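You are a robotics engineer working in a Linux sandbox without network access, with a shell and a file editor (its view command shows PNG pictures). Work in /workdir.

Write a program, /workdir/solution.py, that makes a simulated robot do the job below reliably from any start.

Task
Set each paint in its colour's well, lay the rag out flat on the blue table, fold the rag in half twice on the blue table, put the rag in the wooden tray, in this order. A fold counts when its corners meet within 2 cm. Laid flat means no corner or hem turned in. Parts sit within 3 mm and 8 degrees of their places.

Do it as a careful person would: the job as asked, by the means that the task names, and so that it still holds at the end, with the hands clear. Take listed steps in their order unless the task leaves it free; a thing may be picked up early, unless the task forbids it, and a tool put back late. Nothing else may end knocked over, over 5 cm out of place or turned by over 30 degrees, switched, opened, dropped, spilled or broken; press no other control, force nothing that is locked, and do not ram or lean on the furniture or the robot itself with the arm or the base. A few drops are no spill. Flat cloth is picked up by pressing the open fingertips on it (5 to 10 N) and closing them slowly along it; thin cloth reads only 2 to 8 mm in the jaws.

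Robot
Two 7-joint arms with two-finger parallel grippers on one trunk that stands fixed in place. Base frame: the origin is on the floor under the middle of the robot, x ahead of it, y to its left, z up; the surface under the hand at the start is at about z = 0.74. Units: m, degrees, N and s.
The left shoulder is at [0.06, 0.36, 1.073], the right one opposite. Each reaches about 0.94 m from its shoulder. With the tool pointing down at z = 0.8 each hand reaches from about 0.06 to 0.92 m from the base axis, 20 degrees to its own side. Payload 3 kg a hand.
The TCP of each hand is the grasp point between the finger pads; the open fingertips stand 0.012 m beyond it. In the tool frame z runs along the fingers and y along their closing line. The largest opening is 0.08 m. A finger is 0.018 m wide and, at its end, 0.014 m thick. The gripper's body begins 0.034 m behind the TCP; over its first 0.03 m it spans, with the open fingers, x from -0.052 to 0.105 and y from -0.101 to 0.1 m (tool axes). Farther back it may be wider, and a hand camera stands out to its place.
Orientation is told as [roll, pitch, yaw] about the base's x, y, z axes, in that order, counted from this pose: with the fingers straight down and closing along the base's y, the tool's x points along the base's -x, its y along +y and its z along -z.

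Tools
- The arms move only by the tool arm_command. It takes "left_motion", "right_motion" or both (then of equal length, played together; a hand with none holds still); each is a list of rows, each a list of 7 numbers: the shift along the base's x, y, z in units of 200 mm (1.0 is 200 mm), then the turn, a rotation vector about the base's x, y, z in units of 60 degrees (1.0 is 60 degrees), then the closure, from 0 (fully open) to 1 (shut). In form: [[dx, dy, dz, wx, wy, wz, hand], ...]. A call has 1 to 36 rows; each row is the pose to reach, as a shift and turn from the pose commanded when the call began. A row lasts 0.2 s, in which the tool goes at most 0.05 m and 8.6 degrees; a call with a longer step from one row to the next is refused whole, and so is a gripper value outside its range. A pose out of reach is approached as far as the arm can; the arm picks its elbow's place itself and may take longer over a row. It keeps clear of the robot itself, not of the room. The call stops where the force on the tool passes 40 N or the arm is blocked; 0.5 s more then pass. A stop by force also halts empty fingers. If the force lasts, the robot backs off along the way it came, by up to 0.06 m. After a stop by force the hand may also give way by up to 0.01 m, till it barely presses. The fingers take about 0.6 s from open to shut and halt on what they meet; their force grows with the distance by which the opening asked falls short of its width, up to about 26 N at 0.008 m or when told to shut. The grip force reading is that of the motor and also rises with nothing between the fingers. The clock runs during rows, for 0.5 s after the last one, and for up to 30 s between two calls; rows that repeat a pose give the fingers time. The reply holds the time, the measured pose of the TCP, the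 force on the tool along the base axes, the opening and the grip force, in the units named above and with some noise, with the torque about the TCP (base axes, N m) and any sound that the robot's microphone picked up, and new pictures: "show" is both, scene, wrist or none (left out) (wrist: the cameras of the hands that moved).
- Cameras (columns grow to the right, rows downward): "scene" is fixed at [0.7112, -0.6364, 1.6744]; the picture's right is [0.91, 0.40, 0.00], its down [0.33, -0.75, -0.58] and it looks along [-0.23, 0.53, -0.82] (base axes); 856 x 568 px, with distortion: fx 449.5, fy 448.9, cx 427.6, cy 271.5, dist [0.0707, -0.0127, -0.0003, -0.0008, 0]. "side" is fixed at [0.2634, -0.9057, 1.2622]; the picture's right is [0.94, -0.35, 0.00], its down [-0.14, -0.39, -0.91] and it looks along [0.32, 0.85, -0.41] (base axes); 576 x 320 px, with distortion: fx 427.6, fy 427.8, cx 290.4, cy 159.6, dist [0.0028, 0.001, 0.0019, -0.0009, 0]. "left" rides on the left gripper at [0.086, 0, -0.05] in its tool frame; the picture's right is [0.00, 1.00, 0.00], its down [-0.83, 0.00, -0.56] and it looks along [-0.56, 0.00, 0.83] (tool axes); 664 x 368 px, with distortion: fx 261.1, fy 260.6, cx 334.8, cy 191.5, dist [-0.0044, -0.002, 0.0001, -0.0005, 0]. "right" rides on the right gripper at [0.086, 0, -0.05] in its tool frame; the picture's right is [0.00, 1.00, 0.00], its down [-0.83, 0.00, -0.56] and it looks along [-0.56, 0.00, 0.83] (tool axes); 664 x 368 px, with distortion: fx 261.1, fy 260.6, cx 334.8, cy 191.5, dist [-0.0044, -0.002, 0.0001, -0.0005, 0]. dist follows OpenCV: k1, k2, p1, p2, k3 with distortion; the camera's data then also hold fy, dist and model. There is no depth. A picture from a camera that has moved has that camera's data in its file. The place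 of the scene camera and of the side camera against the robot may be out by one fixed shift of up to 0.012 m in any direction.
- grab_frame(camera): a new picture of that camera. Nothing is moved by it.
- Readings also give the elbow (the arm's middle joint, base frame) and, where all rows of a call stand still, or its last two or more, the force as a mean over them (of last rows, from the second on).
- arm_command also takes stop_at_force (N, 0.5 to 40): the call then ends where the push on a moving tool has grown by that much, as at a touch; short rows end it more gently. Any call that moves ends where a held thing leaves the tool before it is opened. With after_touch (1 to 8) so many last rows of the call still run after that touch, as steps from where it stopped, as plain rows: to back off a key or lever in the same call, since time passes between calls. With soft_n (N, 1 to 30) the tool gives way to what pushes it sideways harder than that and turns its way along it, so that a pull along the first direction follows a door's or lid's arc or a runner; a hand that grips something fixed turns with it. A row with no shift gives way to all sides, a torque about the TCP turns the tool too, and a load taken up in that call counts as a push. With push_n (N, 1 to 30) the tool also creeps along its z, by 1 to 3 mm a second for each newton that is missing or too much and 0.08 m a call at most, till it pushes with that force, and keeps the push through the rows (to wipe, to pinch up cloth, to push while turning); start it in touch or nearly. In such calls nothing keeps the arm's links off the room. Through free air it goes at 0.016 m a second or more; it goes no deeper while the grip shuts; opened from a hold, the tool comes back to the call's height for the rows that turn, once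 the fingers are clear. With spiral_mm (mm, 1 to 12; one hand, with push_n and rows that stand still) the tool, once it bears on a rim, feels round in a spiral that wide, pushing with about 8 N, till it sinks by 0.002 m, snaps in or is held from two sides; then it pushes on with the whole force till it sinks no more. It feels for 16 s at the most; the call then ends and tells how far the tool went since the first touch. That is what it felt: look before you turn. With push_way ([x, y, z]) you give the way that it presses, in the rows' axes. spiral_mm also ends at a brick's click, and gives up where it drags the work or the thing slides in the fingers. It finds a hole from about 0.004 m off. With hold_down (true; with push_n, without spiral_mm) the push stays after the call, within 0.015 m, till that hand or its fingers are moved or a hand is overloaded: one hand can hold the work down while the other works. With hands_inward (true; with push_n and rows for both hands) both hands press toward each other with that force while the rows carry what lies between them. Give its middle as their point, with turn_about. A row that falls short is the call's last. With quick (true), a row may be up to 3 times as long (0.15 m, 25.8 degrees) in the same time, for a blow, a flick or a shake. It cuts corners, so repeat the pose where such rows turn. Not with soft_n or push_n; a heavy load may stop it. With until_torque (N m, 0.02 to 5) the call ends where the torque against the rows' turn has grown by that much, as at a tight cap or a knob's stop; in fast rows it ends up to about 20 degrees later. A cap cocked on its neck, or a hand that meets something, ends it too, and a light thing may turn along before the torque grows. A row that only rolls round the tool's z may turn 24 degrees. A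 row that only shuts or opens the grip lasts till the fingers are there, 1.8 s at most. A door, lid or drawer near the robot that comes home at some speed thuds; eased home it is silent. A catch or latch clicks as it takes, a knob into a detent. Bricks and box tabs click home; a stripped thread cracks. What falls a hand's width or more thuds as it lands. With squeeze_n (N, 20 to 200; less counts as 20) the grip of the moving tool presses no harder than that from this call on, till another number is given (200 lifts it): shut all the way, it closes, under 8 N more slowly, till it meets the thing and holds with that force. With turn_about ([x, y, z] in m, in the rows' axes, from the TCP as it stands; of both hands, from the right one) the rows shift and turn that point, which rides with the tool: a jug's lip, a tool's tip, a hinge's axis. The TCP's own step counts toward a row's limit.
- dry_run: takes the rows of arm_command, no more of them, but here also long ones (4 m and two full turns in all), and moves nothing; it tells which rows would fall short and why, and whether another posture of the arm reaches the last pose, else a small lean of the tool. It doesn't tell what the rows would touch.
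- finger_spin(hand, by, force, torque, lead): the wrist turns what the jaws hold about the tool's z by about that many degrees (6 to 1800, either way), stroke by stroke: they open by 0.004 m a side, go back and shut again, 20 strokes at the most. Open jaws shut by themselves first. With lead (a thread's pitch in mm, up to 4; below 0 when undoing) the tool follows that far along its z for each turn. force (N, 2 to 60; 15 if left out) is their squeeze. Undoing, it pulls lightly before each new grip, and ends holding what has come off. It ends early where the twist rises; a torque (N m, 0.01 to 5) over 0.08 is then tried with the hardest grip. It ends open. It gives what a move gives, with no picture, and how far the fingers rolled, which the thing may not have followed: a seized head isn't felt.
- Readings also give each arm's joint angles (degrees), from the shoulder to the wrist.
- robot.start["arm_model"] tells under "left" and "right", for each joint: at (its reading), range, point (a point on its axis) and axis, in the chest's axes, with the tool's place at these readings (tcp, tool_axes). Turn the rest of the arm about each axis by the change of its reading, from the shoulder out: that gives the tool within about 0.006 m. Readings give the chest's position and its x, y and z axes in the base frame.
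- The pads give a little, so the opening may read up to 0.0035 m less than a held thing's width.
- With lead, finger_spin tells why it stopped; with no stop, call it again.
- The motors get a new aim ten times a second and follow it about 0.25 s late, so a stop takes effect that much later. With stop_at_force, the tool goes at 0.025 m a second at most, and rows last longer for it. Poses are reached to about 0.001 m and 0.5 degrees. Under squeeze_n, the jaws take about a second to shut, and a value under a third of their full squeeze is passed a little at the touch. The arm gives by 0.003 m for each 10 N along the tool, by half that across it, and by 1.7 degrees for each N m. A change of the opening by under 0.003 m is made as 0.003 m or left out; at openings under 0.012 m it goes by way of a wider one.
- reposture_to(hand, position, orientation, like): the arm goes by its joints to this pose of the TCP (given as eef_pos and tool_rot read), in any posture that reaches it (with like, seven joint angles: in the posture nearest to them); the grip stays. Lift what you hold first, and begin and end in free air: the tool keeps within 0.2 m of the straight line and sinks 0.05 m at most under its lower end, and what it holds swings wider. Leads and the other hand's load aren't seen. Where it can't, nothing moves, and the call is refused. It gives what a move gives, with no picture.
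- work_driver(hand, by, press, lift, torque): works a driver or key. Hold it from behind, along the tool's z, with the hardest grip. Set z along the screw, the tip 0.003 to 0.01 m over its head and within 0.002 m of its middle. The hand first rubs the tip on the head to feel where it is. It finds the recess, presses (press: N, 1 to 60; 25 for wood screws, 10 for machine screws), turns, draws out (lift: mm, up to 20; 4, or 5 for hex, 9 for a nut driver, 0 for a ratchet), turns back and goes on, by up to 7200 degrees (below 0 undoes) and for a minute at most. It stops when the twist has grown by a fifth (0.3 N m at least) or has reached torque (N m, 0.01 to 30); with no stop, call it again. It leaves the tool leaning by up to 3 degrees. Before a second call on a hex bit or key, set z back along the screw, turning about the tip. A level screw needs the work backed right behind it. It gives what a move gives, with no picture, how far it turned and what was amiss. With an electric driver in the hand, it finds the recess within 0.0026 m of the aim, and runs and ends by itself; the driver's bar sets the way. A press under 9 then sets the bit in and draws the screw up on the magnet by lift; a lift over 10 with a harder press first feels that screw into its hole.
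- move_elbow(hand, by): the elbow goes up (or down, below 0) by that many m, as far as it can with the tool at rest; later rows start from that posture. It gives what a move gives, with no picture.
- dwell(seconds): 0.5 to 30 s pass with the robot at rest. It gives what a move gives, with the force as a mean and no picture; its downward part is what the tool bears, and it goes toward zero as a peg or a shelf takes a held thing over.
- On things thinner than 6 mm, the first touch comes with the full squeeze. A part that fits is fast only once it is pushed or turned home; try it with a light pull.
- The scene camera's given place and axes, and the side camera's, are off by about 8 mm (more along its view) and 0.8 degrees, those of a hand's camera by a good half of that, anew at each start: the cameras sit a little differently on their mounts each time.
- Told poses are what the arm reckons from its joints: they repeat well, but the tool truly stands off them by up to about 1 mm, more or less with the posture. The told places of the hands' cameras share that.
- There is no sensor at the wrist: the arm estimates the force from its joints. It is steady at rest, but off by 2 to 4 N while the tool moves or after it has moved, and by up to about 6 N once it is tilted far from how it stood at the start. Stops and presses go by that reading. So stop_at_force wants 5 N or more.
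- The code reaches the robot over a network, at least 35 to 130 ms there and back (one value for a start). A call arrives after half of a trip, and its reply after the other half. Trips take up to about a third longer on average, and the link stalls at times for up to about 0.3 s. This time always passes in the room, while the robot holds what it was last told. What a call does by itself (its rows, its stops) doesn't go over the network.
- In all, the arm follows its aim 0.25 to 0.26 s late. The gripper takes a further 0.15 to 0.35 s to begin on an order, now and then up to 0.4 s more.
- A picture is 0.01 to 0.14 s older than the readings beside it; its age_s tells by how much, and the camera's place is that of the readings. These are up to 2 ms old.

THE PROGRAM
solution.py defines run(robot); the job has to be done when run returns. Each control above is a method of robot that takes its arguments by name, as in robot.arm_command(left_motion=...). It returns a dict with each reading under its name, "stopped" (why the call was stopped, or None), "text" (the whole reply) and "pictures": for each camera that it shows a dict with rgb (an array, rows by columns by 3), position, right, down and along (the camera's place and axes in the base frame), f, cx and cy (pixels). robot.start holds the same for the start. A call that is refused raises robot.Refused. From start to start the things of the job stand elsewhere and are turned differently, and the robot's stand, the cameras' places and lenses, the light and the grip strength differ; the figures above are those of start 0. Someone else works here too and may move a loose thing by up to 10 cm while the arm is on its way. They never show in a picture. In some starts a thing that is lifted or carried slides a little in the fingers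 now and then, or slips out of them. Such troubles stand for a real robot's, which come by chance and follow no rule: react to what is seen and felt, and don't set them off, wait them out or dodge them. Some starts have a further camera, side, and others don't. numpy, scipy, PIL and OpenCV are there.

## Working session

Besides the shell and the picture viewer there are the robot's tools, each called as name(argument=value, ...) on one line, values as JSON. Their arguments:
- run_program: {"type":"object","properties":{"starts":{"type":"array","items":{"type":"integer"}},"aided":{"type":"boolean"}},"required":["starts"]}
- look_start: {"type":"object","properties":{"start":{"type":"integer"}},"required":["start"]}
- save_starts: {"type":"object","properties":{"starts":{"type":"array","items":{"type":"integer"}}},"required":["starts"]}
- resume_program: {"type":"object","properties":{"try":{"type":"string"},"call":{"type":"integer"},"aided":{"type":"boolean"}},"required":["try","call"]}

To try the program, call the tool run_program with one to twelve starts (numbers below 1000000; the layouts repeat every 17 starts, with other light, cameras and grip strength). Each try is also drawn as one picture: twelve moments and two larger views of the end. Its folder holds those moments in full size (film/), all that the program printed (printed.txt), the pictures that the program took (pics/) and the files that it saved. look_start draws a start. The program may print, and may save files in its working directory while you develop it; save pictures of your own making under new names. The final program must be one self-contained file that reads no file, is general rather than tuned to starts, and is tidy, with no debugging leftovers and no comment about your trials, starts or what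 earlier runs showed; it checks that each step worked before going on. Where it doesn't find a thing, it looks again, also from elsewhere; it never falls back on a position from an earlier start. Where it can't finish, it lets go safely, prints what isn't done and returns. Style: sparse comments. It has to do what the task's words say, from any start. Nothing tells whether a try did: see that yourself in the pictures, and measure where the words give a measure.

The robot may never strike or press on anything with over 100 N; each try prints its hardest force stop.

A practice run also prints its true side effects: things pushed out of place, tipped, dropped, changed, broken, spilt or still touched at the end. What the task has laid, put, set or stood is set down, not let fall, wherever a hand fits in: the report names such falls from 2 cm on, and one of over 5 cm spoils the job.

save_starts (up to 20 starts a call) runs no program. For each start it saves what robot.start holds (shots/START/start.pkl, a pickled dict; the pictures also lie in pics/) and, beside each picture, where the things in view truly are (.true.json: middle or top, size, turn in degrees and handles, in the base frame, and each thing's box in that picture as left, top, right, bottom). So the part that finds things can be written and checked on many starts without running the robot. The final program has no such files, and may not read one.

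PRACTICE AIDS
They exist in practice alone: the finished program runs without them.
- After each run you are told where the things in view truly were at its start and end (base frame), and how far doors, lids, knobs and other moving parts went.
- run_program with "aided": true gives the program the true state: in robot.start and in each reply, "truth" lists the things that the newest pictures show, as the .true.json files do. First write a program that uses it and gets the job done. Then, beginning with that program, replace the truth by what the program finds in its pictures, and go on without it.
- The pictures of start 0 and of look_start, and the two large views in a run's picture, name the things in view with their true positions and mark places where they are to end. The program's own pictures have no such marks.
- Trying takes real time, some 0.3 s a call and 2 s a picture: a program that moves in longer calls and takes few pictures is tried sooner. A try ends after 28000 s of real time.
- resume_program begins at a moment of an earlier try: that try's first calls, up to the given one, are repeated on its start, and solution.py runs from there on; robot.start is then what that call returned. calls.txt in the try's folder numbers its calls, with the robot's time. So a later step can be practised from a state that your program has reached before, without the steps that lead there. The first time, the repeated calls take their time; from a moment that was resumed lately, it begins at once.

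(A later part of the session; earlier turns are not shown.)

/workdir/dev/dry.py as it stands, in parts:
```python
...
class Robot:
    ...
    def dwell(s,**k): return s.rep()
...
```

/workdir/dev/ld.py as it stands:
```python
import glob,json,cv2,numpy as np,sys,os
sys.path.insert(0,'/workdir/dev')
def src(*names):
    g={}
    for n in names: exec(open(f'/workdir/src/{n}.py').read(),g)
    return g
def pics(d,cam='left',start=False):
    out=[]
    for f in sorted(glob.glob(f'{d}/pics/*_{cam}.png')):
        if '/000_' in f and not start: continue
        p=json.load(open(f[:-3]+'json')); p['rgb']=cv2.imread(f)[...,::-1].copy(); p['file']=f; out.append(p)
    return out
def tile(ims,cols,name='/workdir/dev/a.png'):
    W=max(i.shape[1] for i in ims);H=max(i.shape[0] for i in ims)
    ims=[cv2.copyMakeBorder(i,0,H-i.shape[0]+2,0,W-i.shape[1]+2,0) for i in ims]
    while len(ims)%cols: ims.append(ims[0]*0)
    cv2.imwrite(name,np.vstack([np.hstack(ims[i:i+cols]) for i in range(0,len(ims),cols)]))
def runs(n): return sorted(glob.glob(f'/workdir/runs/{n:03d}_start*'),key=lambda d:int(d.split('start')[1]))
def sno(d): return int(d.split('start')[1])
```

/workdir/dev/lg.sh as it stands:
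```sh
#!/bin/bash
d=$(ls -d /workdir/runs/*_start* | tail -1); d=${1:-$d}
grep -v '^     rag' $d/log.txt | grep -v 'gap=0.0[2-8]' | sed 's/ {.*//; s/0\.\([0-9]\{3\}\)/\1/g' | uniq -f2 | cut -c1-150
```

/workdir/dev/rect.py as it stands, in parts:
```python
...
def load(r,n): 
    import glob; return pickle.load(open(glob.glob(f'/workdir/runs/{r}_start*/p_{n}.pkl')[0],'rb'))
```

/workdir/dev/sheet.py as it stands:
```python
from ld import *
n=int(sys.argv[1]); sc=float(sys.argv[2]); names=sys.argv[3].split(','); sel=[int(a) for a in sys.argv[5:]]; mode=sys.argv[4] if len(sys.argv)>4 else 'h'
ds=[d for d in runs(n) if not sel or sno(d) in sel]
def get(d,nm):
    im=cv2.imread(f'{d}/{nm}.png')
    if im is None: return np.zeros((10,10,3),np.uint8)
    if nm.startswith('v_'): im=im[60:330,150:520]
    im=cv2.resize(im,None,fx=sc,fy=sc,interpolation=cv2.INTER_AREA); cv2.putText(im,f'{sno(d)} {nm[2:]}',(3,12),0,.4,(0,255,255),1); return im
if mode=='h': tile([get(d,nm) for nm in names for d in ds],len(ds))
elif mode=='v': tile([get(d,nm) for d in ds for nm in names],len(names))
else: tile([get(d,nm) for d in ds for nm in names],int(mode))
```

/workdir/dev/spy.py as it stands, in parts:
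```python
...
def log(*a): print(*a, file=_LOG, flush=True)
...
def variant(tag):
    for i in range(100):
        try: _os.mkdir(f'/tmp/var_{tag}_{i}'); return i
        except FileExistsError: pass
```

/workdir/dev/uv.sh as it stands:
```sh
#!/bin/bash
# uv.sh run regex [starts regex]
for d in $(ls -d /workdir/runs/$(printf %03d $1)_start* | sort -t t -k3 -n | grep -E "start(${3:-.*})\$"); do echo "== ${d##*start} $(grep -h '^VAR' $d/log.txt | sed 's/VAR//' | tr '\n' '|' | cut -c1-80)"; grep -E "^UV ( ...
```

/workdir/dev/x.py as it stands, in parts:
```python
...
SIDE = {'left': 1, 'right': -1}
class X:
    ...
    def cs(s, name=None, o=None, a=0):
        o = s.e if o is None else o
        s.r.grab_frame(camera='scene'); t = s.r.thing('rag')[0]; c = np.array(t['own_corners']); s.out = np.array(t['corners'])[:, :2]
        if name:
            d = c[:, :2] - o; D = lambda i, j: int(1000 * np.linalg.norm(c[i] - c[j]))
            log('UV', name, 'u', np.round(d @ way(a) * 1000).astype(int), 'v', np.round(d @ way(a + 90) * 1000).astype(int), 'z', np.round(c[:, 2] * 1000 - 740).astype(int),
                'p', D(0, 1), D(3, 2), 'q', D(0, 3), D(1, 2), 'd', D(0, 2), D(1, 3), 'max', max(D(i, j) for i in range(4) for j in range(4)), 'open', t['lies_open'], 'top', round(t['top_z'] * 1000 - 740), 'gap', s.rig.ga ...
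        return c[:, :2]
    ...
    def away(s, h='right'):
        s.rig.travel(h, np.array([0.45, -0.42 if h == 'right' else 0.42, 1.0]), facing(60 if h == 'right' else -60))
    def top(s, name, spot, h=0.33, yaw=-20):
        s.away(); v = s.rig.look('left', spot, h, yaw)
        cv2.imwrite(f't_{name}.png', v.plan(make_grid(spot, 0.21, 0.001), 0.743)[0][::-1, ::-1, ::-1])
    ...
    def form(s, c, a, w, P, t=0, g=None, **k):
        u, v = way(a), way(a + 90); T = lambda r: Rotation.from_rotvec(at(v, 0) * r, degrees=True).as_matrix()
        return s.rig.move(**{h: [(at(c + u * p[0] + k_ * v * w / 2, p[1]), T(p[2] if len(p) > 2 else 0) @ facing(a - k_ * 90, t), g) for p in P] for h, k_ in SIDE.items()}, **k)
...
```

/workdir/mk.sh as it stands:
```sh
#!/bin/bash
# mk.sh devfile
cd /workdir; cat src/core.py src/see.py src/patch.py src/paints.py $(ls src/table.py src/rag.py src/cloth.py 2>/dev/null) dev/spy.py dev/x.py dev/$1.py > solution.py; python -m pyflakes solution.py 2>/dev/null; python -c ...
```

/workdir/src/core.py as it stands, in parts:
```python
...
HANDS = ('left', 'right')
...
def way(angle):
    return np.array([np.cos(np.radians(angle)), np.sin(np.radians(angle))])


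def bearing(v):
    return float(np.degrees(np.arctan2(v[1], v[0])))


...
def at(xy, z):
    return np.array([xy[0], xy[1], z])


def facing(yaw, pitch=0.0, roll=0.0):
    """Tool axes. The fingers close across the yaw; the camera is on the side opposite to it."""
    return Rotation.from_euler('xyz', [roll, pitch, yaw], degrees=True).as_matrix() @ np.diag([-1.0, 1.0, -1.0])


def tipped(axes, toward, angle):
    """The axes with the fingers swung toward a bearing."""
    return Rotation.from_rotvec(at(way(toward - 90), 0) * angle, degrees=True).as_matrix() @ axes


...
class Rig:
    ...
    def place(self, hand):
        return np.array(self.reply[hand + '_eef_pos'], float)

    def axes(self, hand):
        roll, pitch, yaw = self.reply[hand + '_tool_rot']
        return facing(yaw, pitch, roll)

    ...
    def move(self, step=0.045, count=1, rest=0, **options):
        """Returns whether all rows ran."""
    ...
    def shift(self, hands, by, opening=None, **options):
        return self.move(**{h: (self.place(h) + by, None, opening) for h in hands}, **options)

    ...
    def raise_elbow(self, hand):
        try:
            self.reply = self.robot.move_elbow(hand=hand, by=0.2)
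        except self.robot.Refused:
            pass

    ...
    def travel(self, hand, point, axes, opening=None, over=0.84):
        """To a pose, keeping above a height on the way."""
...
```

View /workdir/dev/a.png

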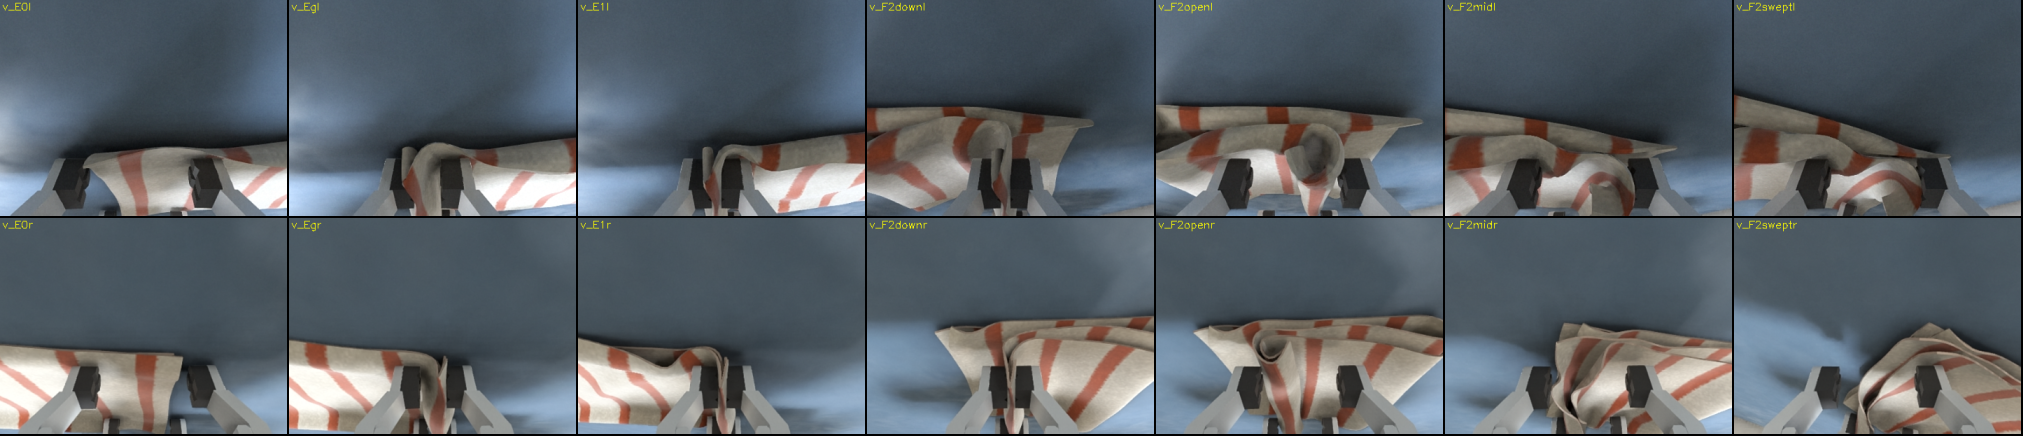

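```bash
cd /workdir
cat > dev/r1.py <<'E'

def run(robot):
    x = X(robot); rig = x.rig; rig.opening = {h: 0.0 for h in HANDS}; k = variant('r1')
    L, R = rig.place('left')[:2], rig.place('right')[:2]; a = bearing(L - R) - 90; w = np.linalg.norm(L - R); e = (L + R) / 2 + 0.04 * way(a)
    def go(P, g=None, **k): x.form(e, a, w, P, -12, g=g, **k)
    x.cs('in', e, a); log('VAR', k)
    go([(-0.035, 0.766)]); go([(-0.035, 0.766)], 0.046, count=3, rest=1); go([(-0.035, 0.81)], step=0.02); x.cs('rel', e, a); x.pics('a')
    r = -8
    go([(-0.075, 0.80, r), (-0.075, 0.775, r)], 0.0)
    for h in HANDS: rig.move(**{h: (at(rig.place(h), 0.745), None, None)}, stop_at_force=6)
    rig.shift(HANDS, [1e-5, 0, 0], rest=1, push_n=5); x.cs('hold', e, a); x.pics('b')
    def open_to(g, roll):
        P = {}
        for h in HANDS:
            ax = rig.axes(h); y = ax[:, 1] * np.sign(ax[:2, 1] @ way(a)); g0 = rig.opening[h]
            tip = rig.place(h) + 0.012 * ax[:, 2] - y * (g0 / 2 + 0.012)
            now = np.degrees(np.arcsin(y[2])); T = Rotation.from_rotvec(at(way(a + 90), 0) * (now - roll), degrees=True).as_matrix()
            P[h] = (tip + T @ (y * (g / 2 + 0.012) - 0.012 * ax[:, 2]), T @ ax, g)
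        rig.move(**P, count=5, rest=1, push_n=5)
    open_to(0.03, 8); x.cs('o30', e, a); x.pics('c')
    open_to(0.05, 5); x.cs('o50', e, a); x.pics('d')
    open_to(0.06, 0); x.cs('o60', e, a); x.pics('e')
    rig.shift(HANDS, [0, 0, 0.04], step=0.02); x.cs('up', e, a); x.pics('f')
    for t in (1, 25):
        go([(-0.015, 0.78, 0)], 0.0)
        for h in HANDS: rig.move(**{h: (at(rig.place(h), 0.745), None, None)}, stop_at_force=6)
        rig.shift(HANDS, [1e-5, 0, 0], rest=1, push_n=10); rig.reply = x.r.dwell(seconds=t); x.cs('pressed', e, a)
        rig.shift(HANDS, [0, 0, 0.04], step=0.02); x.cs(f'up{t}', e, a)
    x.pics('g'); x.top('F2', e - 0.08 * way(a), 0.28)
E
./mk.sh r1; cat > dev/vs.py <<'E'
from ld import *
d=sorted(glob.glob('/workdir/runs/*'))[-1] if sys.argv[1]=='-' else glob.glob('/workdir/runs/'+sys.argv[1]+'*')[0]
names=sys.argv[2].split(','); hs=sys.argv[3] if len(sys.argv)>3 else 'lr'; ims=[]; sc=.62
for h in hs:
    for n in names:
        im=cv2.imread(f'{d}/v_{n}_{h}.png')
        if im is None: im=cv2.imread(f'{d}/t_{n}.png'); im=np.zeros((268,410,3),np.uint8) if im is None else cv2.resize(im,(268,268),interpolation=cv2.INTER_AREA)
        else: im=im[100:368,130:540]
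        cv2.putText(im,n+' '+h,(3,16),0,.6,(0,255,255),1); ims.append(cv2.resize(im,None,fx=sc,fy=sc,interpolation=cv2.INTER_AREA))
tile(ims,len(names) if len(hs)>1 else min(len(names),6))
E
cat > dev/last.sh <<'E'
#!/bin/bash
for d in $(ls -d /workdir/runs/* | tail -${1:-1}); do echo "== ${d##*/} $(grep -h '^VAR' $d/log.txt | sed 's/VAR//' | tr '\n' '|' | cut -c1-80)"; grep -E "^UV (${2:-[^ ]*}) |STOP.*(block|40)|TEXT.*reach.*\(row|^TROUBLE|^N " $d/log.txt | sed -E 's/^UV //; s/  */ /g; s/\[ /[/g; s/ p [0-9]+ [0-9]+ q [0-9]+ [0-9]+ d [0-9]+ [0-9]+//; s/open [0-9.]+ //; s/ hand out of reach, approached as far as the arm can://; s/0\.0([0-9]{3})/\1/g' | cut -c1-130; done
E
chmod +x dev/last.sh
```

```text
(no output)
```

resume_program(try="046_start193", call=113, aided=true)

```text
start 193: the program ran to its end; ended at 230 s after 52 calls; force stops 0; side effects: cloth tray was pushed out of place; picture: runs/047_start193/film.png
truly, at the start (base frame, m): enamel palette middle [0.499, 0.372, 0.745], turned 59.0 degrees; paint pan middle [0.314, 0.455, 0.751], turned -86.0 degrees; paint pan middle [0.32, 0.362, 0.751], turned -81.0 degrees; paint pan middle [0.307, 0.548, 0.751], turned -91.0 degrees; paint pan middle [0.31, 0.501, 0.751], turned -81.0 degrees; paint pan middle [0.317, 0.409, 0.751], turned -91.0 degrees; rag middle [0.467, 0.144, 0.75], its own corners [[0.325, 0.244, 0.741], [0.329, 0.07, 0.744], [0.614, 0.023, 0.741], [0.604, 0.236, 0.741]], 59% lying open; blue table top [0.595, 0.14, 0.74], turned 90.0 degrees; cloth tray top [0.512, -0.154, 0.745], turned -74.0 degrees; wooden tray middle [0.512, -0.154, 0.755], turned -74.0 degrees; grey paint tray middle [0.314, 0.455, 0.745], turned -86.0 degrees
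truly, at the end (base frame, m): enamel palette middle [0.499, 0.372, 0.745], turned 59.0 degrees; paint pan middle [0.314, 0.455, 0.751], turned -86.0 degrees; paint pan middle [0.32, 0.362, 0.751], turned -81.0 degrees; paint pan middle [0.307, 0.548, 0.751], turned -91.0 degrees; paint pan middle [0.31, 0.501, 0.751], turned -81.0 degrees; paint pan middle [0.317, 0.409, 0.751], turned -91.0 degrees; rag middle [0.666, 0.023, 0.746], its own corners [[0.774, 0.003, 0.742], [0.754, -0.007, 0.759], [0.773, 0.007, 0.756], [0.769, -0.007, 0.741]], 28% lying open; blue table top [0.595, 0.14, 0.74], turned 90.0 degrees; cloth tray top [0.501, -0.417, 0.745], turned -90.0 degrees; wooden tray middle [0.501, -0.417, 0.755], turned -90.0 degrees
```

```bash
cd /workdir/dev; ./last.sh; python vs.py - a,b,c,d,e,f,g
```

```text
== 047_start193  0|
in u [6 -41 -41 -4] v [-72 -70 -72 -75] z [6 22 24 3] max 50 top 47 gap 044 043
rel u [6 -27 1 -4] v [-72 -63 -66 -75] z [5 23 24 3] max 39 top 36 gap 458 456
hold u [7 -27 2 -3] v [-72 -65 -67 -75] z [5 24 24 2] max 39 top 36 gap 0.0 0.0
o30 u [4 -27 0 -7] v [-71 -66 -67 -76] z [5 24 24 2] max 36 top 33 gap 299 303
o50 u [4 -12 5 -7] v [-70 -66 -68 -75] z [5 10 20 2] max 23 top 27 gap 502 501
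o60 u [7 -8 13 0] v [-70 -66 -66 -77] z [1 3 4 1] max 21 top 28 gap 598 603
up u [7 -13 9 -2] v [-69 -67 -65 -76] z [3 19 16 2] max 25 top 29 gap 603 606
pressed u [8 -8 13 0] v [-68 -66 -64 -75] z [1 3 5 1] max 21 top 29 gap 0.0 0.0
up1 u [8 -13 10 0] v [-69 -67 -66 -75] z [2 19 16 1] max 27 top 29 gap 0.0 0.0
pressed u [9 -8 14 1] v [-69 -67 -66 -75] z [1 3 5 1] max 22 top 29 gap 0.0 0.0
up25 u [9 -13 10 -1] v [-70 -67 -66 -75] z [2 19 16 1] max 28 top 29 gap 0.0 0.0
```

View /workdir/dev/a.png

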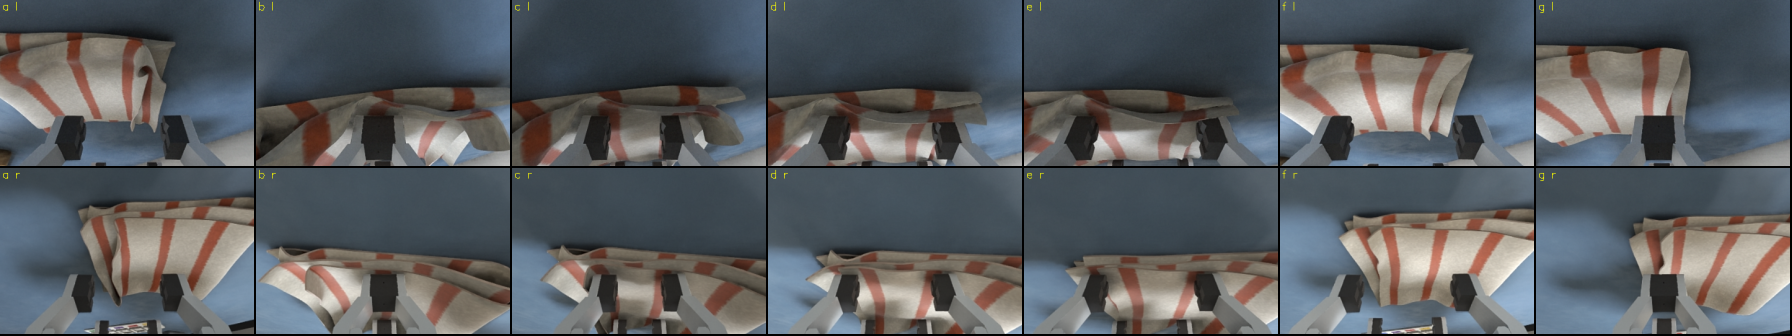

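```bash
cd /workdir/dev; ./uv.sh 45 'F1|Eshut|F2hang|F2skim|F2half|F2down|F2' '6|23|57|91|125' ; cat q7.py | head -20; python - <<'E'
import pickle,glob
f=sorted(glob.glob('/workdir/shots/*/start.pkl'))[0]
s=pickle.load(open(f,'rb')); import json
print(json.dumps(s['arm_model']['left'])[:1500])
E
```

```text
== 6  0.044 0 25 T 0|
F1 u [70 73 72 72] v [163 -156 -163 156] z [4 1 2 3] max 325 top 17 gap 256 256
Eshut u [301 21 20 293] v [-75 -67 -67 -78] z [5 2 8 3] max 280 top 32 gap 045 038
F2hang u [-80 -56 -54 -88] v [-101 -67 -68 -97] z [18 305 310 37] max 295 top 325 gap 019 038
F2skim u [-29 140 141 17] v [-94 -67 -68 -123] z [1 183 188 11] max 254 top 204 gap 019 038
F2half u [-28 179 178 17] v [-93 -66 -68 -122] z [1 140 146 12] max 253 top 163 gap 019 038
F2down u [-24 28 27 19] v [-54 -67 -68 -87] z [1 10 16 11] max 55 top 47 gap 019 038
F2 u [-24 12 5 19] v [-54 -67 -68 -87] z [1 3 4 12] max 55 top 46 gap 438 438
== 23  0.048 0 45 T 0|
F1 u [70 72 74 70] v [165 -154 -158 152] z [5 1 2 3] max 322 top 17 gap 265 255
Eshut u [299 21 20 285] v [-72 -68 -68 -74] z [6 2 12 2] max 279 top 29 gap 036 036
F2hang u [-58 -60 -53 -62] v [-63 -68 -68 -67] z [13 303 311 36] max 298 top 324 gap 035 035
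F2skim u [-33 138 143 2] v [-61 -68 -68 -68] z [1 183 192 10] max 259 top 206 gap 034 035
F2half u [-28 179 178 5] v [-61 -68 -67 -68] z [1 137 148 10] max 253 top 165 gap 034 035
F2down u [-16 28 27 17] v [-67 -68 -68 -74] z [1 10 21 10] max 47 top 38 gap 034 035
F2 u [-16 15 3 17] v [-67 -69 -69 -74] z [1 3 5 10] max 34 top 33 gap 444 445
== 57  0.048 0.002 25 T 0|
F1 u [71 76 73 74] v [165 -155 -161 157] z [4 1 3 3] max 325 top 17 gap 264 264
Eshut u [302 20 19 293] v [-72 -65 -65 -77] z [5 1 15 1] max 282 top 34 gap 028 034
F2hang u [-72 -59 -53 -89] v [-92 -65 -65 -91] z [13 299 312 32] max 300 top 325 gap 025 034
F2skim u [-31 138 142 -7] v [-93 -65 -65 -99] z [1 177 189 11] max 257 top 204 gap 025 034
F2half u [-29 179 179 -3] v [-93 -65 -65 -99] z [1 133 146 11] max 255 top 163 gap 025 034
F2down u [-17 27 27 10] v [-70 -65 -65 -80] z [1 5 19 2] max 47 top 48 gap 025 034
F2 u [-17 12 7 10] v [-70 -64 -64 -78] z [1 5 5 8] max 29 top 44 gap 437 443
== 91  0.048 0 60 T 1|
F1 u [70 75 73 71] v [165 -155 -160 158] z [5 1 3 4] max 324 top 17 gap 257 265
Eshut u [297 20 20 290] v [-74 -69 -68 -75] z [5 2 13 4] max 277 top 29 gap 037 036
F2hang u [-57 -63 -53 -65] v [-62 -69 -69 -70] z [13 304 310 30] max 297 top 320 gap 036 036
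F2skim u [-32 137 143 -5] v [-63 -69 -69 -71] z [1 182 192 9] max 259 top 207 gap 034 036
F2half u [-32 179 179 -4] v [-62 -69 -68 -71] z [1 137 149 9] max 257 top 164 gap 034 036
F2down u [-13 27 27 14] v [-68 -69 -68 -76] z [1 9 21 6] max 44 top 50 gap 034 034
F2 u [-13 14 7 14] v [-67 -67 -62 -77] z [1 4 3 5] max 29 top 44 gap 444 444
== 125  0.048 0.002 45 T 1|
F1 u [72 75 74 73] v [163 -154 -158 156] z [8 1 2 5] max 321 top 17 gap 265 265
 TEXT left row 3 (row 3: the arm would meet the other arm; short by 0.013 m and 0.0 degrees)
Eshut u [301 19 19 289] v [-73 -69 -69 -78] z [7 4 16 2] max 282 top 32 gap 035 035
F2hang u [-57 -60 -53 -57] v [-62 -69 -69 -76] z [13 303 311 33] max 298 top 323 gap 035 035
F2skim u [-34 136 142 -5] v [-59 -68 -69 -75] z [1 182 192 7] max 259 top 205 gap 035 035
F2half u [-32 179 179 -3] v [-58 -69 -69 -75] z [1 137 148 7] max 257 top 164 gap 035 035
F2down u [-14 28 28 15] v [-67 -69 -69 -81] z [1 8 20 7] max 46 top 39 gap 035 035
F2 u [-14 18 1 15] v [-66 -68 -64 -81] z [1 4 7 7] max 33 top 38 gap 445 445

def run(robot):
    x = X(robot); rig = x.rig; k = START // 17 % 12
    x.away('left'); x.park(); T = np.array([max(x.x0 + 0.2, 0.5), x.cy - 0.56])
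    x.flatten(0, 0, 0.32, 'A')
    x.smooth(3, 1, 0.456, 'S1'); x.smooth(0, 2, 0.450, 'S2')
    c = x.cs(); L, R = (c[0] + c[3]) / 2, (c[1] + c[2]) / 2; v = unit(L - R)
    w = x.ridge(L - 0.016 * v, R + 0.016 * v, 0.058, 0.024, 'F1', lift=0.002)
    c = x.lay(x.o, -55, w, 'F1', roll=25)
    inner, lift = [(0.044, 0), (0.048, 0), (0.044, 0.002), (0.048, 0.002)][k % 4]; roll = [25, 45, 60][k % 3]; log('VAR', inner, lift, roll, 'T', k // 4)
    m, a, w = x.endpinch(c, 35, inner, lift=lift)
    c = x.zlay2(m, a, w, x.o - [0.06, 0], 0, roll=roll)
    C = c.mean(0)
    if k // 4 == 0:
        lead, end = -135, T + [-0.07, -0.07]; p = C + 0.022 * way(45); yaw = lead + 180
        p = x.tow(p, yaw, 0.08, 0, 0, lead)
        path = [(at(p + 0.02 * way(lead), 0.785), facing(yaw), None), (at(p + [-0.01, -0.08], 0.80), facing(yaw + 45), None), (at(T + [0.1, 0.17], 0.81), facing(yaw + 35), None), (at(T + [0.05, 0.06], 0.815), facing(yaw + 10), None), (at(end + 0.02, 0.80), facing(yaw), None), (at(end, 0.767), facing(yaw), None)]
    else:
        lead = -90; side = [0.08, 0.04][k // 4 - 1]; p = np.array([C[0] + side, c[:, 1].min() + 0.019]); end = T + [side - 0.08, -0.07]; yaw = 0
        p = x.tow(p, yaw, 0.05, 6, 1, lead)
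{"at": [-9.6, -18.74, 2.84, 145.37, 1.19, 53.37, -7.53], "range": [[-164.0, 164.0], [-99.0, 99.0], [-164.0, 164.0], [6.0, 174.0], [-164.0, 164.0], [-33.0, 179.0], [-209.0, 119.0]], "point": [[0.06, 0.36, 0.0], [0.06, 0.36, 0.0], [-0.0401, 0.3431, 0.2993], [0.0375, 0.352, 0.3257], [0.3919, 0.3976, 0.1627], [0.3919, 0.3976, 0.1627], [0.4791, 0.4092, 0.0556]], "axis": [[0.0, 0.0, -1.0], [-0.1668, 0.986, 0.0], [0.3167, 0.0536, -0.947], [-0.1202, 0.9926, 0.0159], [-0.7953, -0.1059, 0.5969], [-0.1326, 0.9912, -0.0008], [0.0002, 0.0008, 1.0]], "slides": [false, false, false, false, false, false, false], "tcp": [0.4791, 0.4091, -0.0444], "tool_axes": [[-1.0, -0.0016, 0.0002], [-0.0016, 1.0, -0.0008], [-0.0002, -0.0008, -1.0]]}
```

```bash
cd /workdir/dev; ./uv.sh 45 'F2|Tshut|Tmid|Tin|T' '6|23|40|57'; python sheet.py 45 0.62 t_F2,v_T0_r,v_Tg_r,v_T1_r,t_T v 6 23 40 57
```

```text
== 6  0.044 0 25 T 0|
F2 u [-24 12 5 19] v [-54 -67 -68 -87] z [1 3 4 12] max 55 top 46 gap 438 438
Tshut u [26 16 26 26] v [-14 2 4 6] z [7 19 23 1] max 23 top 43 gap 0.08 054
Tmid u [88 99 99 100] v [139 154 143 145] z [57 72 78 48] max 30 top 93 gap 0.08 051
Tin u [-95 -82 -90 -57] v [-89 -79 -87 -82] z [15 40 37 6] max 45 top 54 gap 0.08 051
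T u [-94 -81 -87 -56] v [-91 -80 -90 -82] z [16 37 36 6] max 43 top 51 gap 0.08 499
== 23  0.048 0 45 T 0|
F2 u [-16 15 3 17] v [-67 -69 -69 -74] z [1 3 5 10] max 34 top 33 gap 444 445
Tshut u [21 13 21 13] v [1 2 3 2] z [1 15 19 20] max 20 top 42 gap 0.08 063
Tmid u [96 99 99 100] v [148 157 149 156] z [55 70 72 74] max 20 top 95 gap 0.08 059
Tin u [-86 -78 -83 -78] v [-86 -80 -85 -81] z [13 29 31 32] max 21 top 56 gap 0.08 058
T u [-103 -82 -86 -85] v [-69 -79 -87 -77] z [8 23 24 23] max 29 top 48 gap 0.08 498
== 40  0.044 0.002 60 T 0|
F2 u [-12 17 1 9] v [-66 -71 -71 -79] z [1 4 6 1] max 29 top 31 gap 445 437
Tshut u [23 9 26 20] v [2 2 0 0] z [24 12 20 1] max 23 top 41 gap 798 0.007
Tmid u [96 99 93 95] v [145 159 142 149] z [76 65 72 52] max 24 top 91 gap 798 068
Tin u [-86 -76 -90 -85] v [-88 -78 -89 -83] z [37 27 33 12] max 25 top 55 gap 798 068
T u [-89 -70 -94 -88] v [-86 -82 -88 -76] z [22 19 20 6] max 24 top 51 gap 798 497
== 57  0.048 0.002 25 T 0|
F2 u [-17 12 7 10] v [-70 -64 -64 -78] z [1 5 5 8] max 29 top 44 gap 437 443
Tshut u [34 13 19 24] v [2 -1 3 2] z [20 14 23 1] max 22 top 42 gap 797 056
Tmid u [98 96 95 96] v [137 157 151 145] z [72 67 76 51] max 25 top 93 gap 797 053
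Tin u [-93 -81 -86 -74] v [-94 -77 -83 -82] z [30 28 37 6] max 33 top 55 gap 797 053
T u [-79 -88 -94 -65] v [-98 -78 -84 -89] z [8 17 24 6] max 34 top 45 gap 797 502
```

View /workdir/dev/a.png

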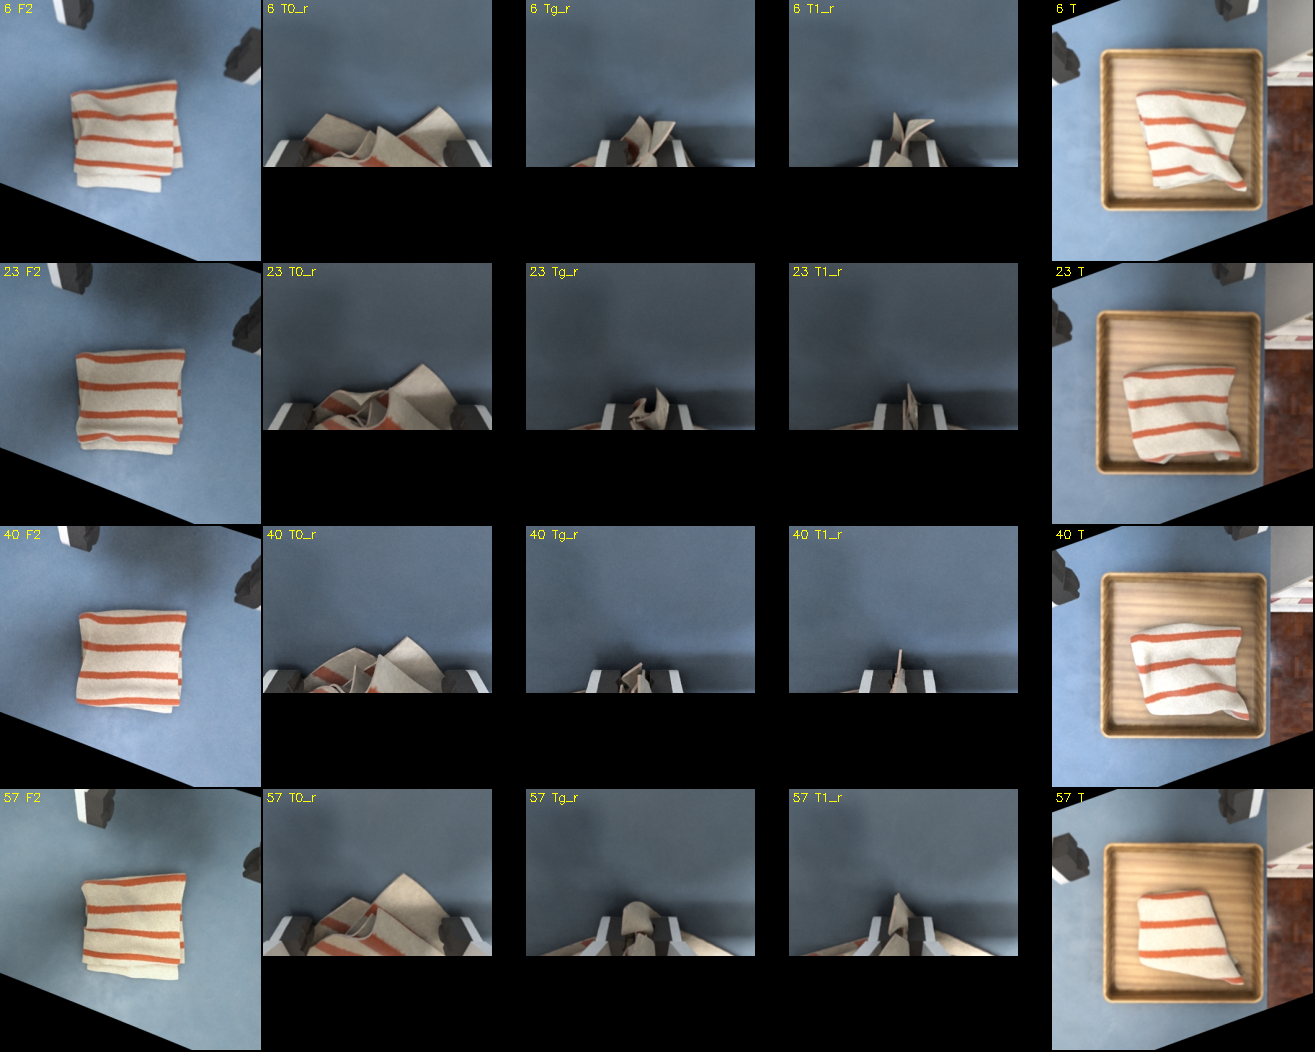

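```bash
cd /workdir
cat > dev/k1.py <<'E'

def run(robot):
    x = X(robot); rig = x.rig; r = x.r.r
    def dry(**P):
        m = {}
        for h, (p, a) in P.items():
            m[h + '_motion'] = [[*map(float, (p - rig.place(h)) / 0.2), *map(float, Rotation.from_matrix(a @ rig.axes(h).T).as_rotvec(degrees=True) / 60), 0.5]]
        try: return r.dry_run(**m)['text']
        except r.Refused as e: return 'REF ' + str(e)
    x.away('left'); rig.travel('right', np.array([0.42, -0.2, 0.9]), facing(90)); rig.raise_elbow('right')
    for X_ in (0.235, 0.285, 0.335, 0.485):
        for Y in (-0.25, -0.15, -0.05):
            for roll in (30, 45, 60):
                log('N', X_, Y, roll, dry(right=(np.array([X_, Y, 0.745]), tipped(facing(90), 0, roll))).replace('\n', ' ')[:200])
    x.form(np.array([0.45, 0]), 0, 0.13, [(0, 0.9)], -12); rig.raise_elbow('left'); rig.raise_elbow('right')
    for X_ in (0.235, 0.285, 0.335, 0.485):
        for roll in (20, 30, 45):
            log('N two', X_, roll, dry(**{h: (np.array([X_, k * 0.065, 0.745]), tipped(facing(-k * 90, -12), 0, roll)) for h, k in SIDE.items()}).replace('\n', ' ')[:260])
E
./mk.sh k1
```

```text
(no output)
```

run_program(starts=[6], aided=true)

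```text
start 6: the program ran to its end; ended at 15 s after 55 calls; force stops 0; side effects: none; picture: runs/048_start6/film.png
truly, at the start (base frame, m): enamel palette middle [0.499, 0.372, 0.745], turned 59.0 degrees; paint pan middle [0.314, 0.455, 0.751], turned -86.0 degrees; paint pan middle [0.321, 0.362, 0.751], turned -81.0 degrees; paint pan middle [0.307, 0.547, 0.751], turned -91.0 degrees; paint pan middle [0.31, 0.501, 0.751], turned -81.0 degrees; paint pan middle [0.317, 0.408, 0.751], turned -91.0 degrees; rag middle [0.467, 0.144, 0.75], its own corners [[0.326, 0.244, 0.741], [0.329, 0.07, 0.744], [0.614, 0.023, 0.741], [0.604, 0.235, 0.741]], 59% lying open; blue table top [0.595, 0.14, 0.74], turned 90.0 degrees; cloth tray top [0.512, -0.154, 0.745], turned -74.0 degrees; wooden tray middle [0.512, -0.154, 0.755], turned -74.0 degrees; grey paint tray middle [0.314, 0.455, 0.745], turned -86.0 degrees
truly, at the end (base frame, m): enamel palette middle [0.499, 0.372, 0.745], turned 59.0 degrees; paint pan middle [0.314, 0.455, 0.751], turned -86.0 degrees; paint pan middle [0.321, 0.362, 0.751], turned -81.0 degrees; paint pan middle [0.307, 0.547, 0.751], turned -91.0 degrees; paint pan middle [0.31, 0.501, 0.751], turned -81.0 degrees; paint pan middle [0.317, 0.408, 0.751], turned -91.0 degrees; rag middle [0.467, 0.144, 0.75], its own corners [[0.326, 0.244, 0.741], [0.329, 0.07, 0.744], [0.614, 0.023, 0.741], [0.604, 0.235, 0.741]], 59% lying open; blue table top [0.595, 0.14, 0.74], turned 90.0 degrees; cloth tray top [0.512, -0.154, 0.745], turned -74.0 degrees; wooden tray middle [0.512, -0.154, 0.755], turned -74.0 degrees; grey paint tray middle [0.314, 0.455, 0.745], turned -86.0 degrees
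```

```bash
cd /workdir; grep '^N' runs/048_start6/log.txt | sed 's/the arm would/ /; s/Nothing was moved.//; s/dry run//' | cut -c1-190
```

```text
N 0.235 -0.25 30 right hand would fall short: row 1 (row 1:   meet the robot's body; short by 0.019 m and 2.0 degrees; no clear posture reaches the last pose from here; it does with the tool
N 0.235 -0.25 45 right hand would fall short: row 1 (row 1:   meet the robot's body; short by 0.043 m and 8.0 degrees; no clear posture reaches the last pose from here; it does with the tool
N 0.235 -0.25 60 right hand would fall short: row 1 (row 1:   meet the robot's body; short by 0.053 m and 13.0 degrees; no clear posture reaches the last pose from here)
N 0.235 -0.15 30 right hand would fall short: row 1 (row 1:   meet the robot's body; short by 0.019 m and 2.0 degrees; no clear posture reaches the last pose from here; it does with the tool
N 0.235 -0.15 45 right hand would fall short: row 1 (row 1:   meet the robot's body; short by 0.043 m and 8.0 degrees; no clear posture reaches the last pose from here; it does with the tool
N 0.235 -0.15 60 right hand would fall short: row 1 (row 1:   meet the robot's body; short by 0.053 m and 13.0 degrees; no clear posture reaches the last pose from here)
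N 0.235 -0.05 30 right hand would fall short: row 1 (row 1:   meet the robot's body; short by 0.022 m and 2.0 degrees; no clear posture reaches the last pose from here; it does with the tool
N 0.235 -0.05 45 right hand would fall short: row 1 (row 1:   meet the robot's body; short by 0.049 m and 8.0 degrees; no clear posture reaches the last pose from here; it does with the tool
N 0.235 -0.05 60 right hand would fall short: row 1 (row 1:   meet the robot's body; short by 0.061 m and 13.0 degrees; no clear posture reaches the last pose from here)
N 0.285 -0.25 30 every row is in reach
N 0.285 -0.25 45 right hand would fall short: row 1 (row 1:   meet the robot's body; short by 0.012 m and 2.0 degrees; no clear posture reaches the last pose from here; it does with the tool
N 0.285 -0.25 60 right hand would fall short: row 1 (row 1:   meet the robot's body; short by 0.028 m and 8.0 degrees; no clear posture reaches the last pose from here; it does with the tool
N 0.285 -0.15 30 every row is in reach
N 0.285 -0.15 45 right hand would fall short: row 1 (row 1:   meet the robot's body; short by 0.012 m and 2.0 degrees; no clear posture reaches the last pose from here; it does with the tool
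N 0.285 -0.15 60 right hand would fall short: row 1 (row 1:   meet the robot's body; short by 0.029 m and 8.0 degrees; no clear posture reaches the last pose from here; it does with the tool
N 0.285 -0.05 30 every row is in reach
N 0.285 -0.05 45 right hand would fall short: row 1 (row 1:   meet the robot's body; short by 0.015 m and 3.0 degrees; no clear posture reaches the last pose from here; it does with the tool
N 0.285 -0.05 60 right hand would fall short: row 1 (row 1:   meet the robot's body; short by 0.035 m and 8.0 degrees; no clear posture reaches the last pose from here; it does with the tool
N 0.335 -0.25 30 every row is in reach
N 0.335 -0.25 45 every row is in reach
N 0.335 -0.25 60 every row is in reach
N 0.335 -0.15 30 every row is in reach
N 0.335 -0.15 45 every row is in reach
N 0.335 -0.15 60 every row is in reach
N 0.335 -0.05 30 every row is in reach
N 0.335 -0.05 45 every row is in reach
N 0.335 -0.05 60 every row is in reach
N 0.485 -0.25 30 every row is in reach
N 0.485 -0.25 45 every row is in reach
N 0.485 -0.25 60 every row is in reach
N 0.485 -0.15 30 every row is in reach
N 0.485 -0.15 45 every row is in reach
N 0.485 -0.15 60 every row is in reach
N 0.485 -0.05 30 every row is in reach
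N 0.485 -0.05 45 every row is in reach
N 0.485 -0.05 60 every row is in reach
N two 0.235 20 left hand would fall short: row 1 (row 1: joint 6 at its end (1 is at the shoulder); short by 0.022 m and 2.0 degrees; no clear posture reaches the last pose from here; it doe
N two 0.235 30 left hand would fall short: row 1 (row 1:   meet the robot's body; short by 0.024 m and 3.0 degrees; no clear posture reaches the last pose from here; it does with the tool tu
N two 0.235 45 left hand would fall short: row 1 (row 1:   meet the robot's body; short by 0.043 m and 7.0 degrees; no clear posture reaches the last pose from here; it does with the tool tu
N two 0.285 20 every row is in reach
N two 0.285 30 every row is in reach
N two 0.285 45 left hand would fall short: row 1 (row 1:   meet the robot's body; short by 0.012 m and 2.0 degrees; no clear posture reaches the last pose from here; it does with the tool tu
N two 0.335 20 every row is in reach
N two 0.335 30 every row is in reach
N two 0.335 45 every row is in reach
N two 0.485 20 every row is in reach
N two 0.485 30 every row is in reach
N two 0.485 45 every row is in reach
```

```bash
cd /workdir; for s in 6 57 108 40; do grep -E '^UV (A|S1|S2|F1down|F1shut|F1hang|F1) ' runs/046_start$s/log.txt | sed -E 's/^UV //; s/  */ /g; s/ max.*//' ; done; python - <<'E'
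import json,glob
for s in range(17):
    f=glob.glob(f'shots/{s}/pics/*scene.true.json')+glob.glob(f'shots/{s}/*scene.true.json')
    t=json.load(open(f[0])); t=t if isinstance(t,list) else t.get('things',t)
    g=lambda n:[x for x in t if x['name']==n]
    T=g('blue table')[0]['top']; x0=T[0]-.34; cy=T[1]
    tr=g('wooden tray'); r=g('rag')[0]
    print(s,round(x0,3),cy,'tray',tr and [round(tr[0]['centre'][0]-x0,2),round(tr[0]['centre'][1]-cy,2),tr[0]['yaw']],'rag',[[round(c[0]-x0,2),round(c[1]-cy,2)] for c in r['own_corners']], 'pal',[[round(p['centre'][0]-x0,2),round(p['centre'][1]-cy,2),p['yaw']] for p in g('enamel palette')])
E
```

```text
A u [-152 -149 157 156] v [ 167 -140 -159 157] z [1 5 3 3] p 307 316 q 308 306 d 449 425
S1 u [-141 -152 157 174] v [ 171 -143 -150 167] z [1 4 2 1] p 314 317 q 315 309 d 438 449
S2 u [-143 -152 164 174] v [ 174 -143 -152 166] z [1 4 1 1] p 317 318 q 317 316 d 447 449
F1down u [-158 -158 158 159] v [ 158 -159 -159 160] z [1 4 1 1] p 317 318 q 316 316 d 447 449
F1shut u [-140 -142 140 138] v [ 161 -160 -160 160] z [1 4 1 1] p 320 320 q 277 282 d 425 424
F1hang u [156 124 135 152] v [ 163 -151 -162 155] z [31 28 37 39] p 316 317 q 12 18 d 326 307
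F1 u [68 74 73 72] v [ 164 -156 -161 157] z [6 1 3 3] p 319 317 q 8 5 d 324 312
A u [-152 -150 158 149] v [ 170 -139 -154 160] z [1 5 2 2] p 309 314 q 301 308 d 448 422
S1 u [-140 -151 156 173] v [ 171 -139 -141 173] z [1 4 2 1] p 310 314 q 313 307 d 430 449
S2 u [-143 -150 168 172] v [ 178 -140 -147 172] z [1 4 1 2] p 318 319 q 315 318 d 449 448
F1down u [-158 -159 158 158] v [ 160 -159 -160 159] z [1 4 1 2] p 318 319 q 315 317 d 449 448
F1shut u [-140 -142 141 139] v [ 162 -158 -161 159] z [1 4 1 1] p 320 320 q 278 283 d 428 423
F1hang u [149 123 139 145] v [ 164 -152 -164 155] z [28 29 37 40] p 317 318 q 15 21 d 328 307
F1 u [71 75 74 71] v [ 163 -155 -161 156] z [6 1 3 5] p 318 317 q 6 5 d 323 311
A u [-152 -148 160 154] v [ 171 -140 -151 152] z [1 5 2 2] p 311 303 q 306 308 d 448 420
S1 u [-139 -149 159 173] v [ 172 -141 -140 172] z [1 4 2 1] p 313 312 q 312 308 d 431 449
S2 u [-142 -149 168 174] v [ 176 -141 -146 170] z [1 4 1 1] p 317 316 q 316 317 d 446 448
F1down u [-158 -158 158 158] v [ 158 -159 -157 159] z [1 4 1 1] p 317 315 q 316 316 d 446 447
F1shut u [-139 -143 141 139] v [ 161 -159 -159 157] z [1 4 1 1] p 320 316 q 278 283 d 425 423
F1hang u [147 122 137 144] v [ 164 -153 -161 154] z [31 28 37 39] p 318 314 q 13 18 d 324 307
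F1 u [70 75 74 73] v [ 164 -155 -159 154] z [5 1 2 2] p 319 313 q 11 4 d 323 309
A u [-154 -152 158 152] v [ 168 -142 -155 143] z [ 1 5 2 20] p 310 298 q 307 310 d 449 416
S1 u [-140 -150 155 166] v [ 167 -145 -142 160] z [1 4 2 7] p 312 302 q 306 305 d 427 439
S2 u [-146 -151 166 165] v [ 175 -144 -147 159] z [1 4 1 7] p 319 306 q 311 317 d 448 437
F1down u [-156 -159 159 156] v [ 163 -156 -157 149] z [1 4 1 7] p 319 306 q 311 317 d 448 437
F1shut u [-124 -145 140 147] v [ 171 -149 -162 147] z [1 4 1 9] p 320 309 q 271 284 d 424 415
F1hang u [150 119 137 146] v [ 170 -146 -169 139] z [38 29 38 14] p 317 309 q 39 31 d 339 286
F1 u [58 71 72 92] v [ 170 -147 -169 142] z [7 1 1 8] p 317 311 q 44 22 d 339 289
0 0.355 0.19 tray [0.2, -0.27, -62.0] rag [[0.07, 0.1], [0.08, -0.07], [0.36, -0.12], [0.35, 0.09]] pal [[0.27, 0.4, 150.0]]
1 0.305 0.19 tray [0.2, -0.23, -96.0] rag [[0.07, 0.1], [0.08, -0.07], [0.35, -0.12], [0.35, 0.09]] pal [[0.27, 0.25, -78.0]]
2 0.505 0.09 tray [0.27, -0.23, -116.0] rag [[0.07, 0.11], [0.08, -0.07], [0.35, -0.12], [0.35, 0.1]] pal [[0.27, 0.35, 165.0]]
3 0.455 0.19 tray [0.26, -0.25, -87.0] rag [[0.07, 0.1], [0.07, -0.07], [0.36, -0.12], [0.35, 0.09]] pal [[0.27, 0.31, 147.0]]
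4 0.455 0.29 tray [0.18, -0.25, -120.0] rag [[0.07, 0.1], [0.07, -0.07], [0.36, -0.12], [0.35, 0.1]] pal [[0.27, 0.33, 96.0]]
5 0.455 0.19 tray [0.21, -0.25, -94.0] rag [[0.07, 0.1], [0.07, -0.07], [0.36, -0.12], [0.35, 0.1]] pal [[0.23, 0.25, 100.0]]
6 0.255 0.14 tray [0.26, -0.29, -74.0] rag [[0.07, 0.1], [0.07, -0.07], [0.36, -0.12], [0.35, 0.09]] pal [[0.24, 0.23, 59.0]]
7 0.355 0.09 tray [0.23, -0.25, -114.0] rag [[0.07, 0.1], [0.08, -0.07], [0.36, -0.12], [0.35, 0.1]] pal [[0.28, 0.27, -29.0]]
8 0.355 0.14 tray [0.23, -0.22, -81.0] rag [[0.07, 0.1], [0.08, -0.07], [0.35, -0.11], [0.35, 0.1]] pal [[0.23, 0.26, -96.0]]
9 0.405 0.14 tray [0.22, -0.26, -122.0] rag [[0.07, 0.1], [0.07, -0.07], [0.36, -0.12], [0.35, 0.09]] pal [[0.25, 0.26, -96.0]]
10 0.355 0.24 tray [0.28, -0.29, -86.0] rag [[0.07, 0.1], [0.07, -0.07], [0.36, -0.12], [0.35, 0.1]] pal [[0.22, 0.32, 84.0]]
11 0.355 0.14 tray [0.13, -0.31, -91.0] rag [[0.07, 0.1], [0.07, -0.07], [0.36, -0.12], [0.35, 0.1]] pal [[0.28, 0.33, -14.0]]
12 0.455 0.24 tray [0.29, -0.3, -97.0] rag [[0.07, 0.1], [0.07, -0.07], [0.36, -0.12], [0.35, 0.1]] pal [[0.21, 0.31, -101.0]]
13 0.355 0.09 tray [0.29, -0.28, -96.0] rag [[0.07, 0.1], [0.07, -0.07], [0.36, -0.12], [0.35, 0.1]] pal [[0.27, 0.22, 88.0]]
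14 0.355 0.24 tray [0.19, -0.22, -88.0] rag [[0.07, 0.1], [0.08, -0.07], [0.35, -0.12], [0.35, 0.1]] pal [[0.28, 0.27, 105.0]]
15 0.405 0.14 tray [0.23, -0.24, -63.0] rag [[0.07, 0.1], [0.07, -0.07], [0.35, -0.12], [0.35, 0.1]] pal [[0.26, 0.27, 155.0]]
16 0.405 0.24 tray [0.18, -0.21, -67.0] rag [[0.07, 0.1], [0.08, -0.07], [0.35, -0.12], [0.35, 0.1]] pal [[0.23, 0.34, -103.0]]
```

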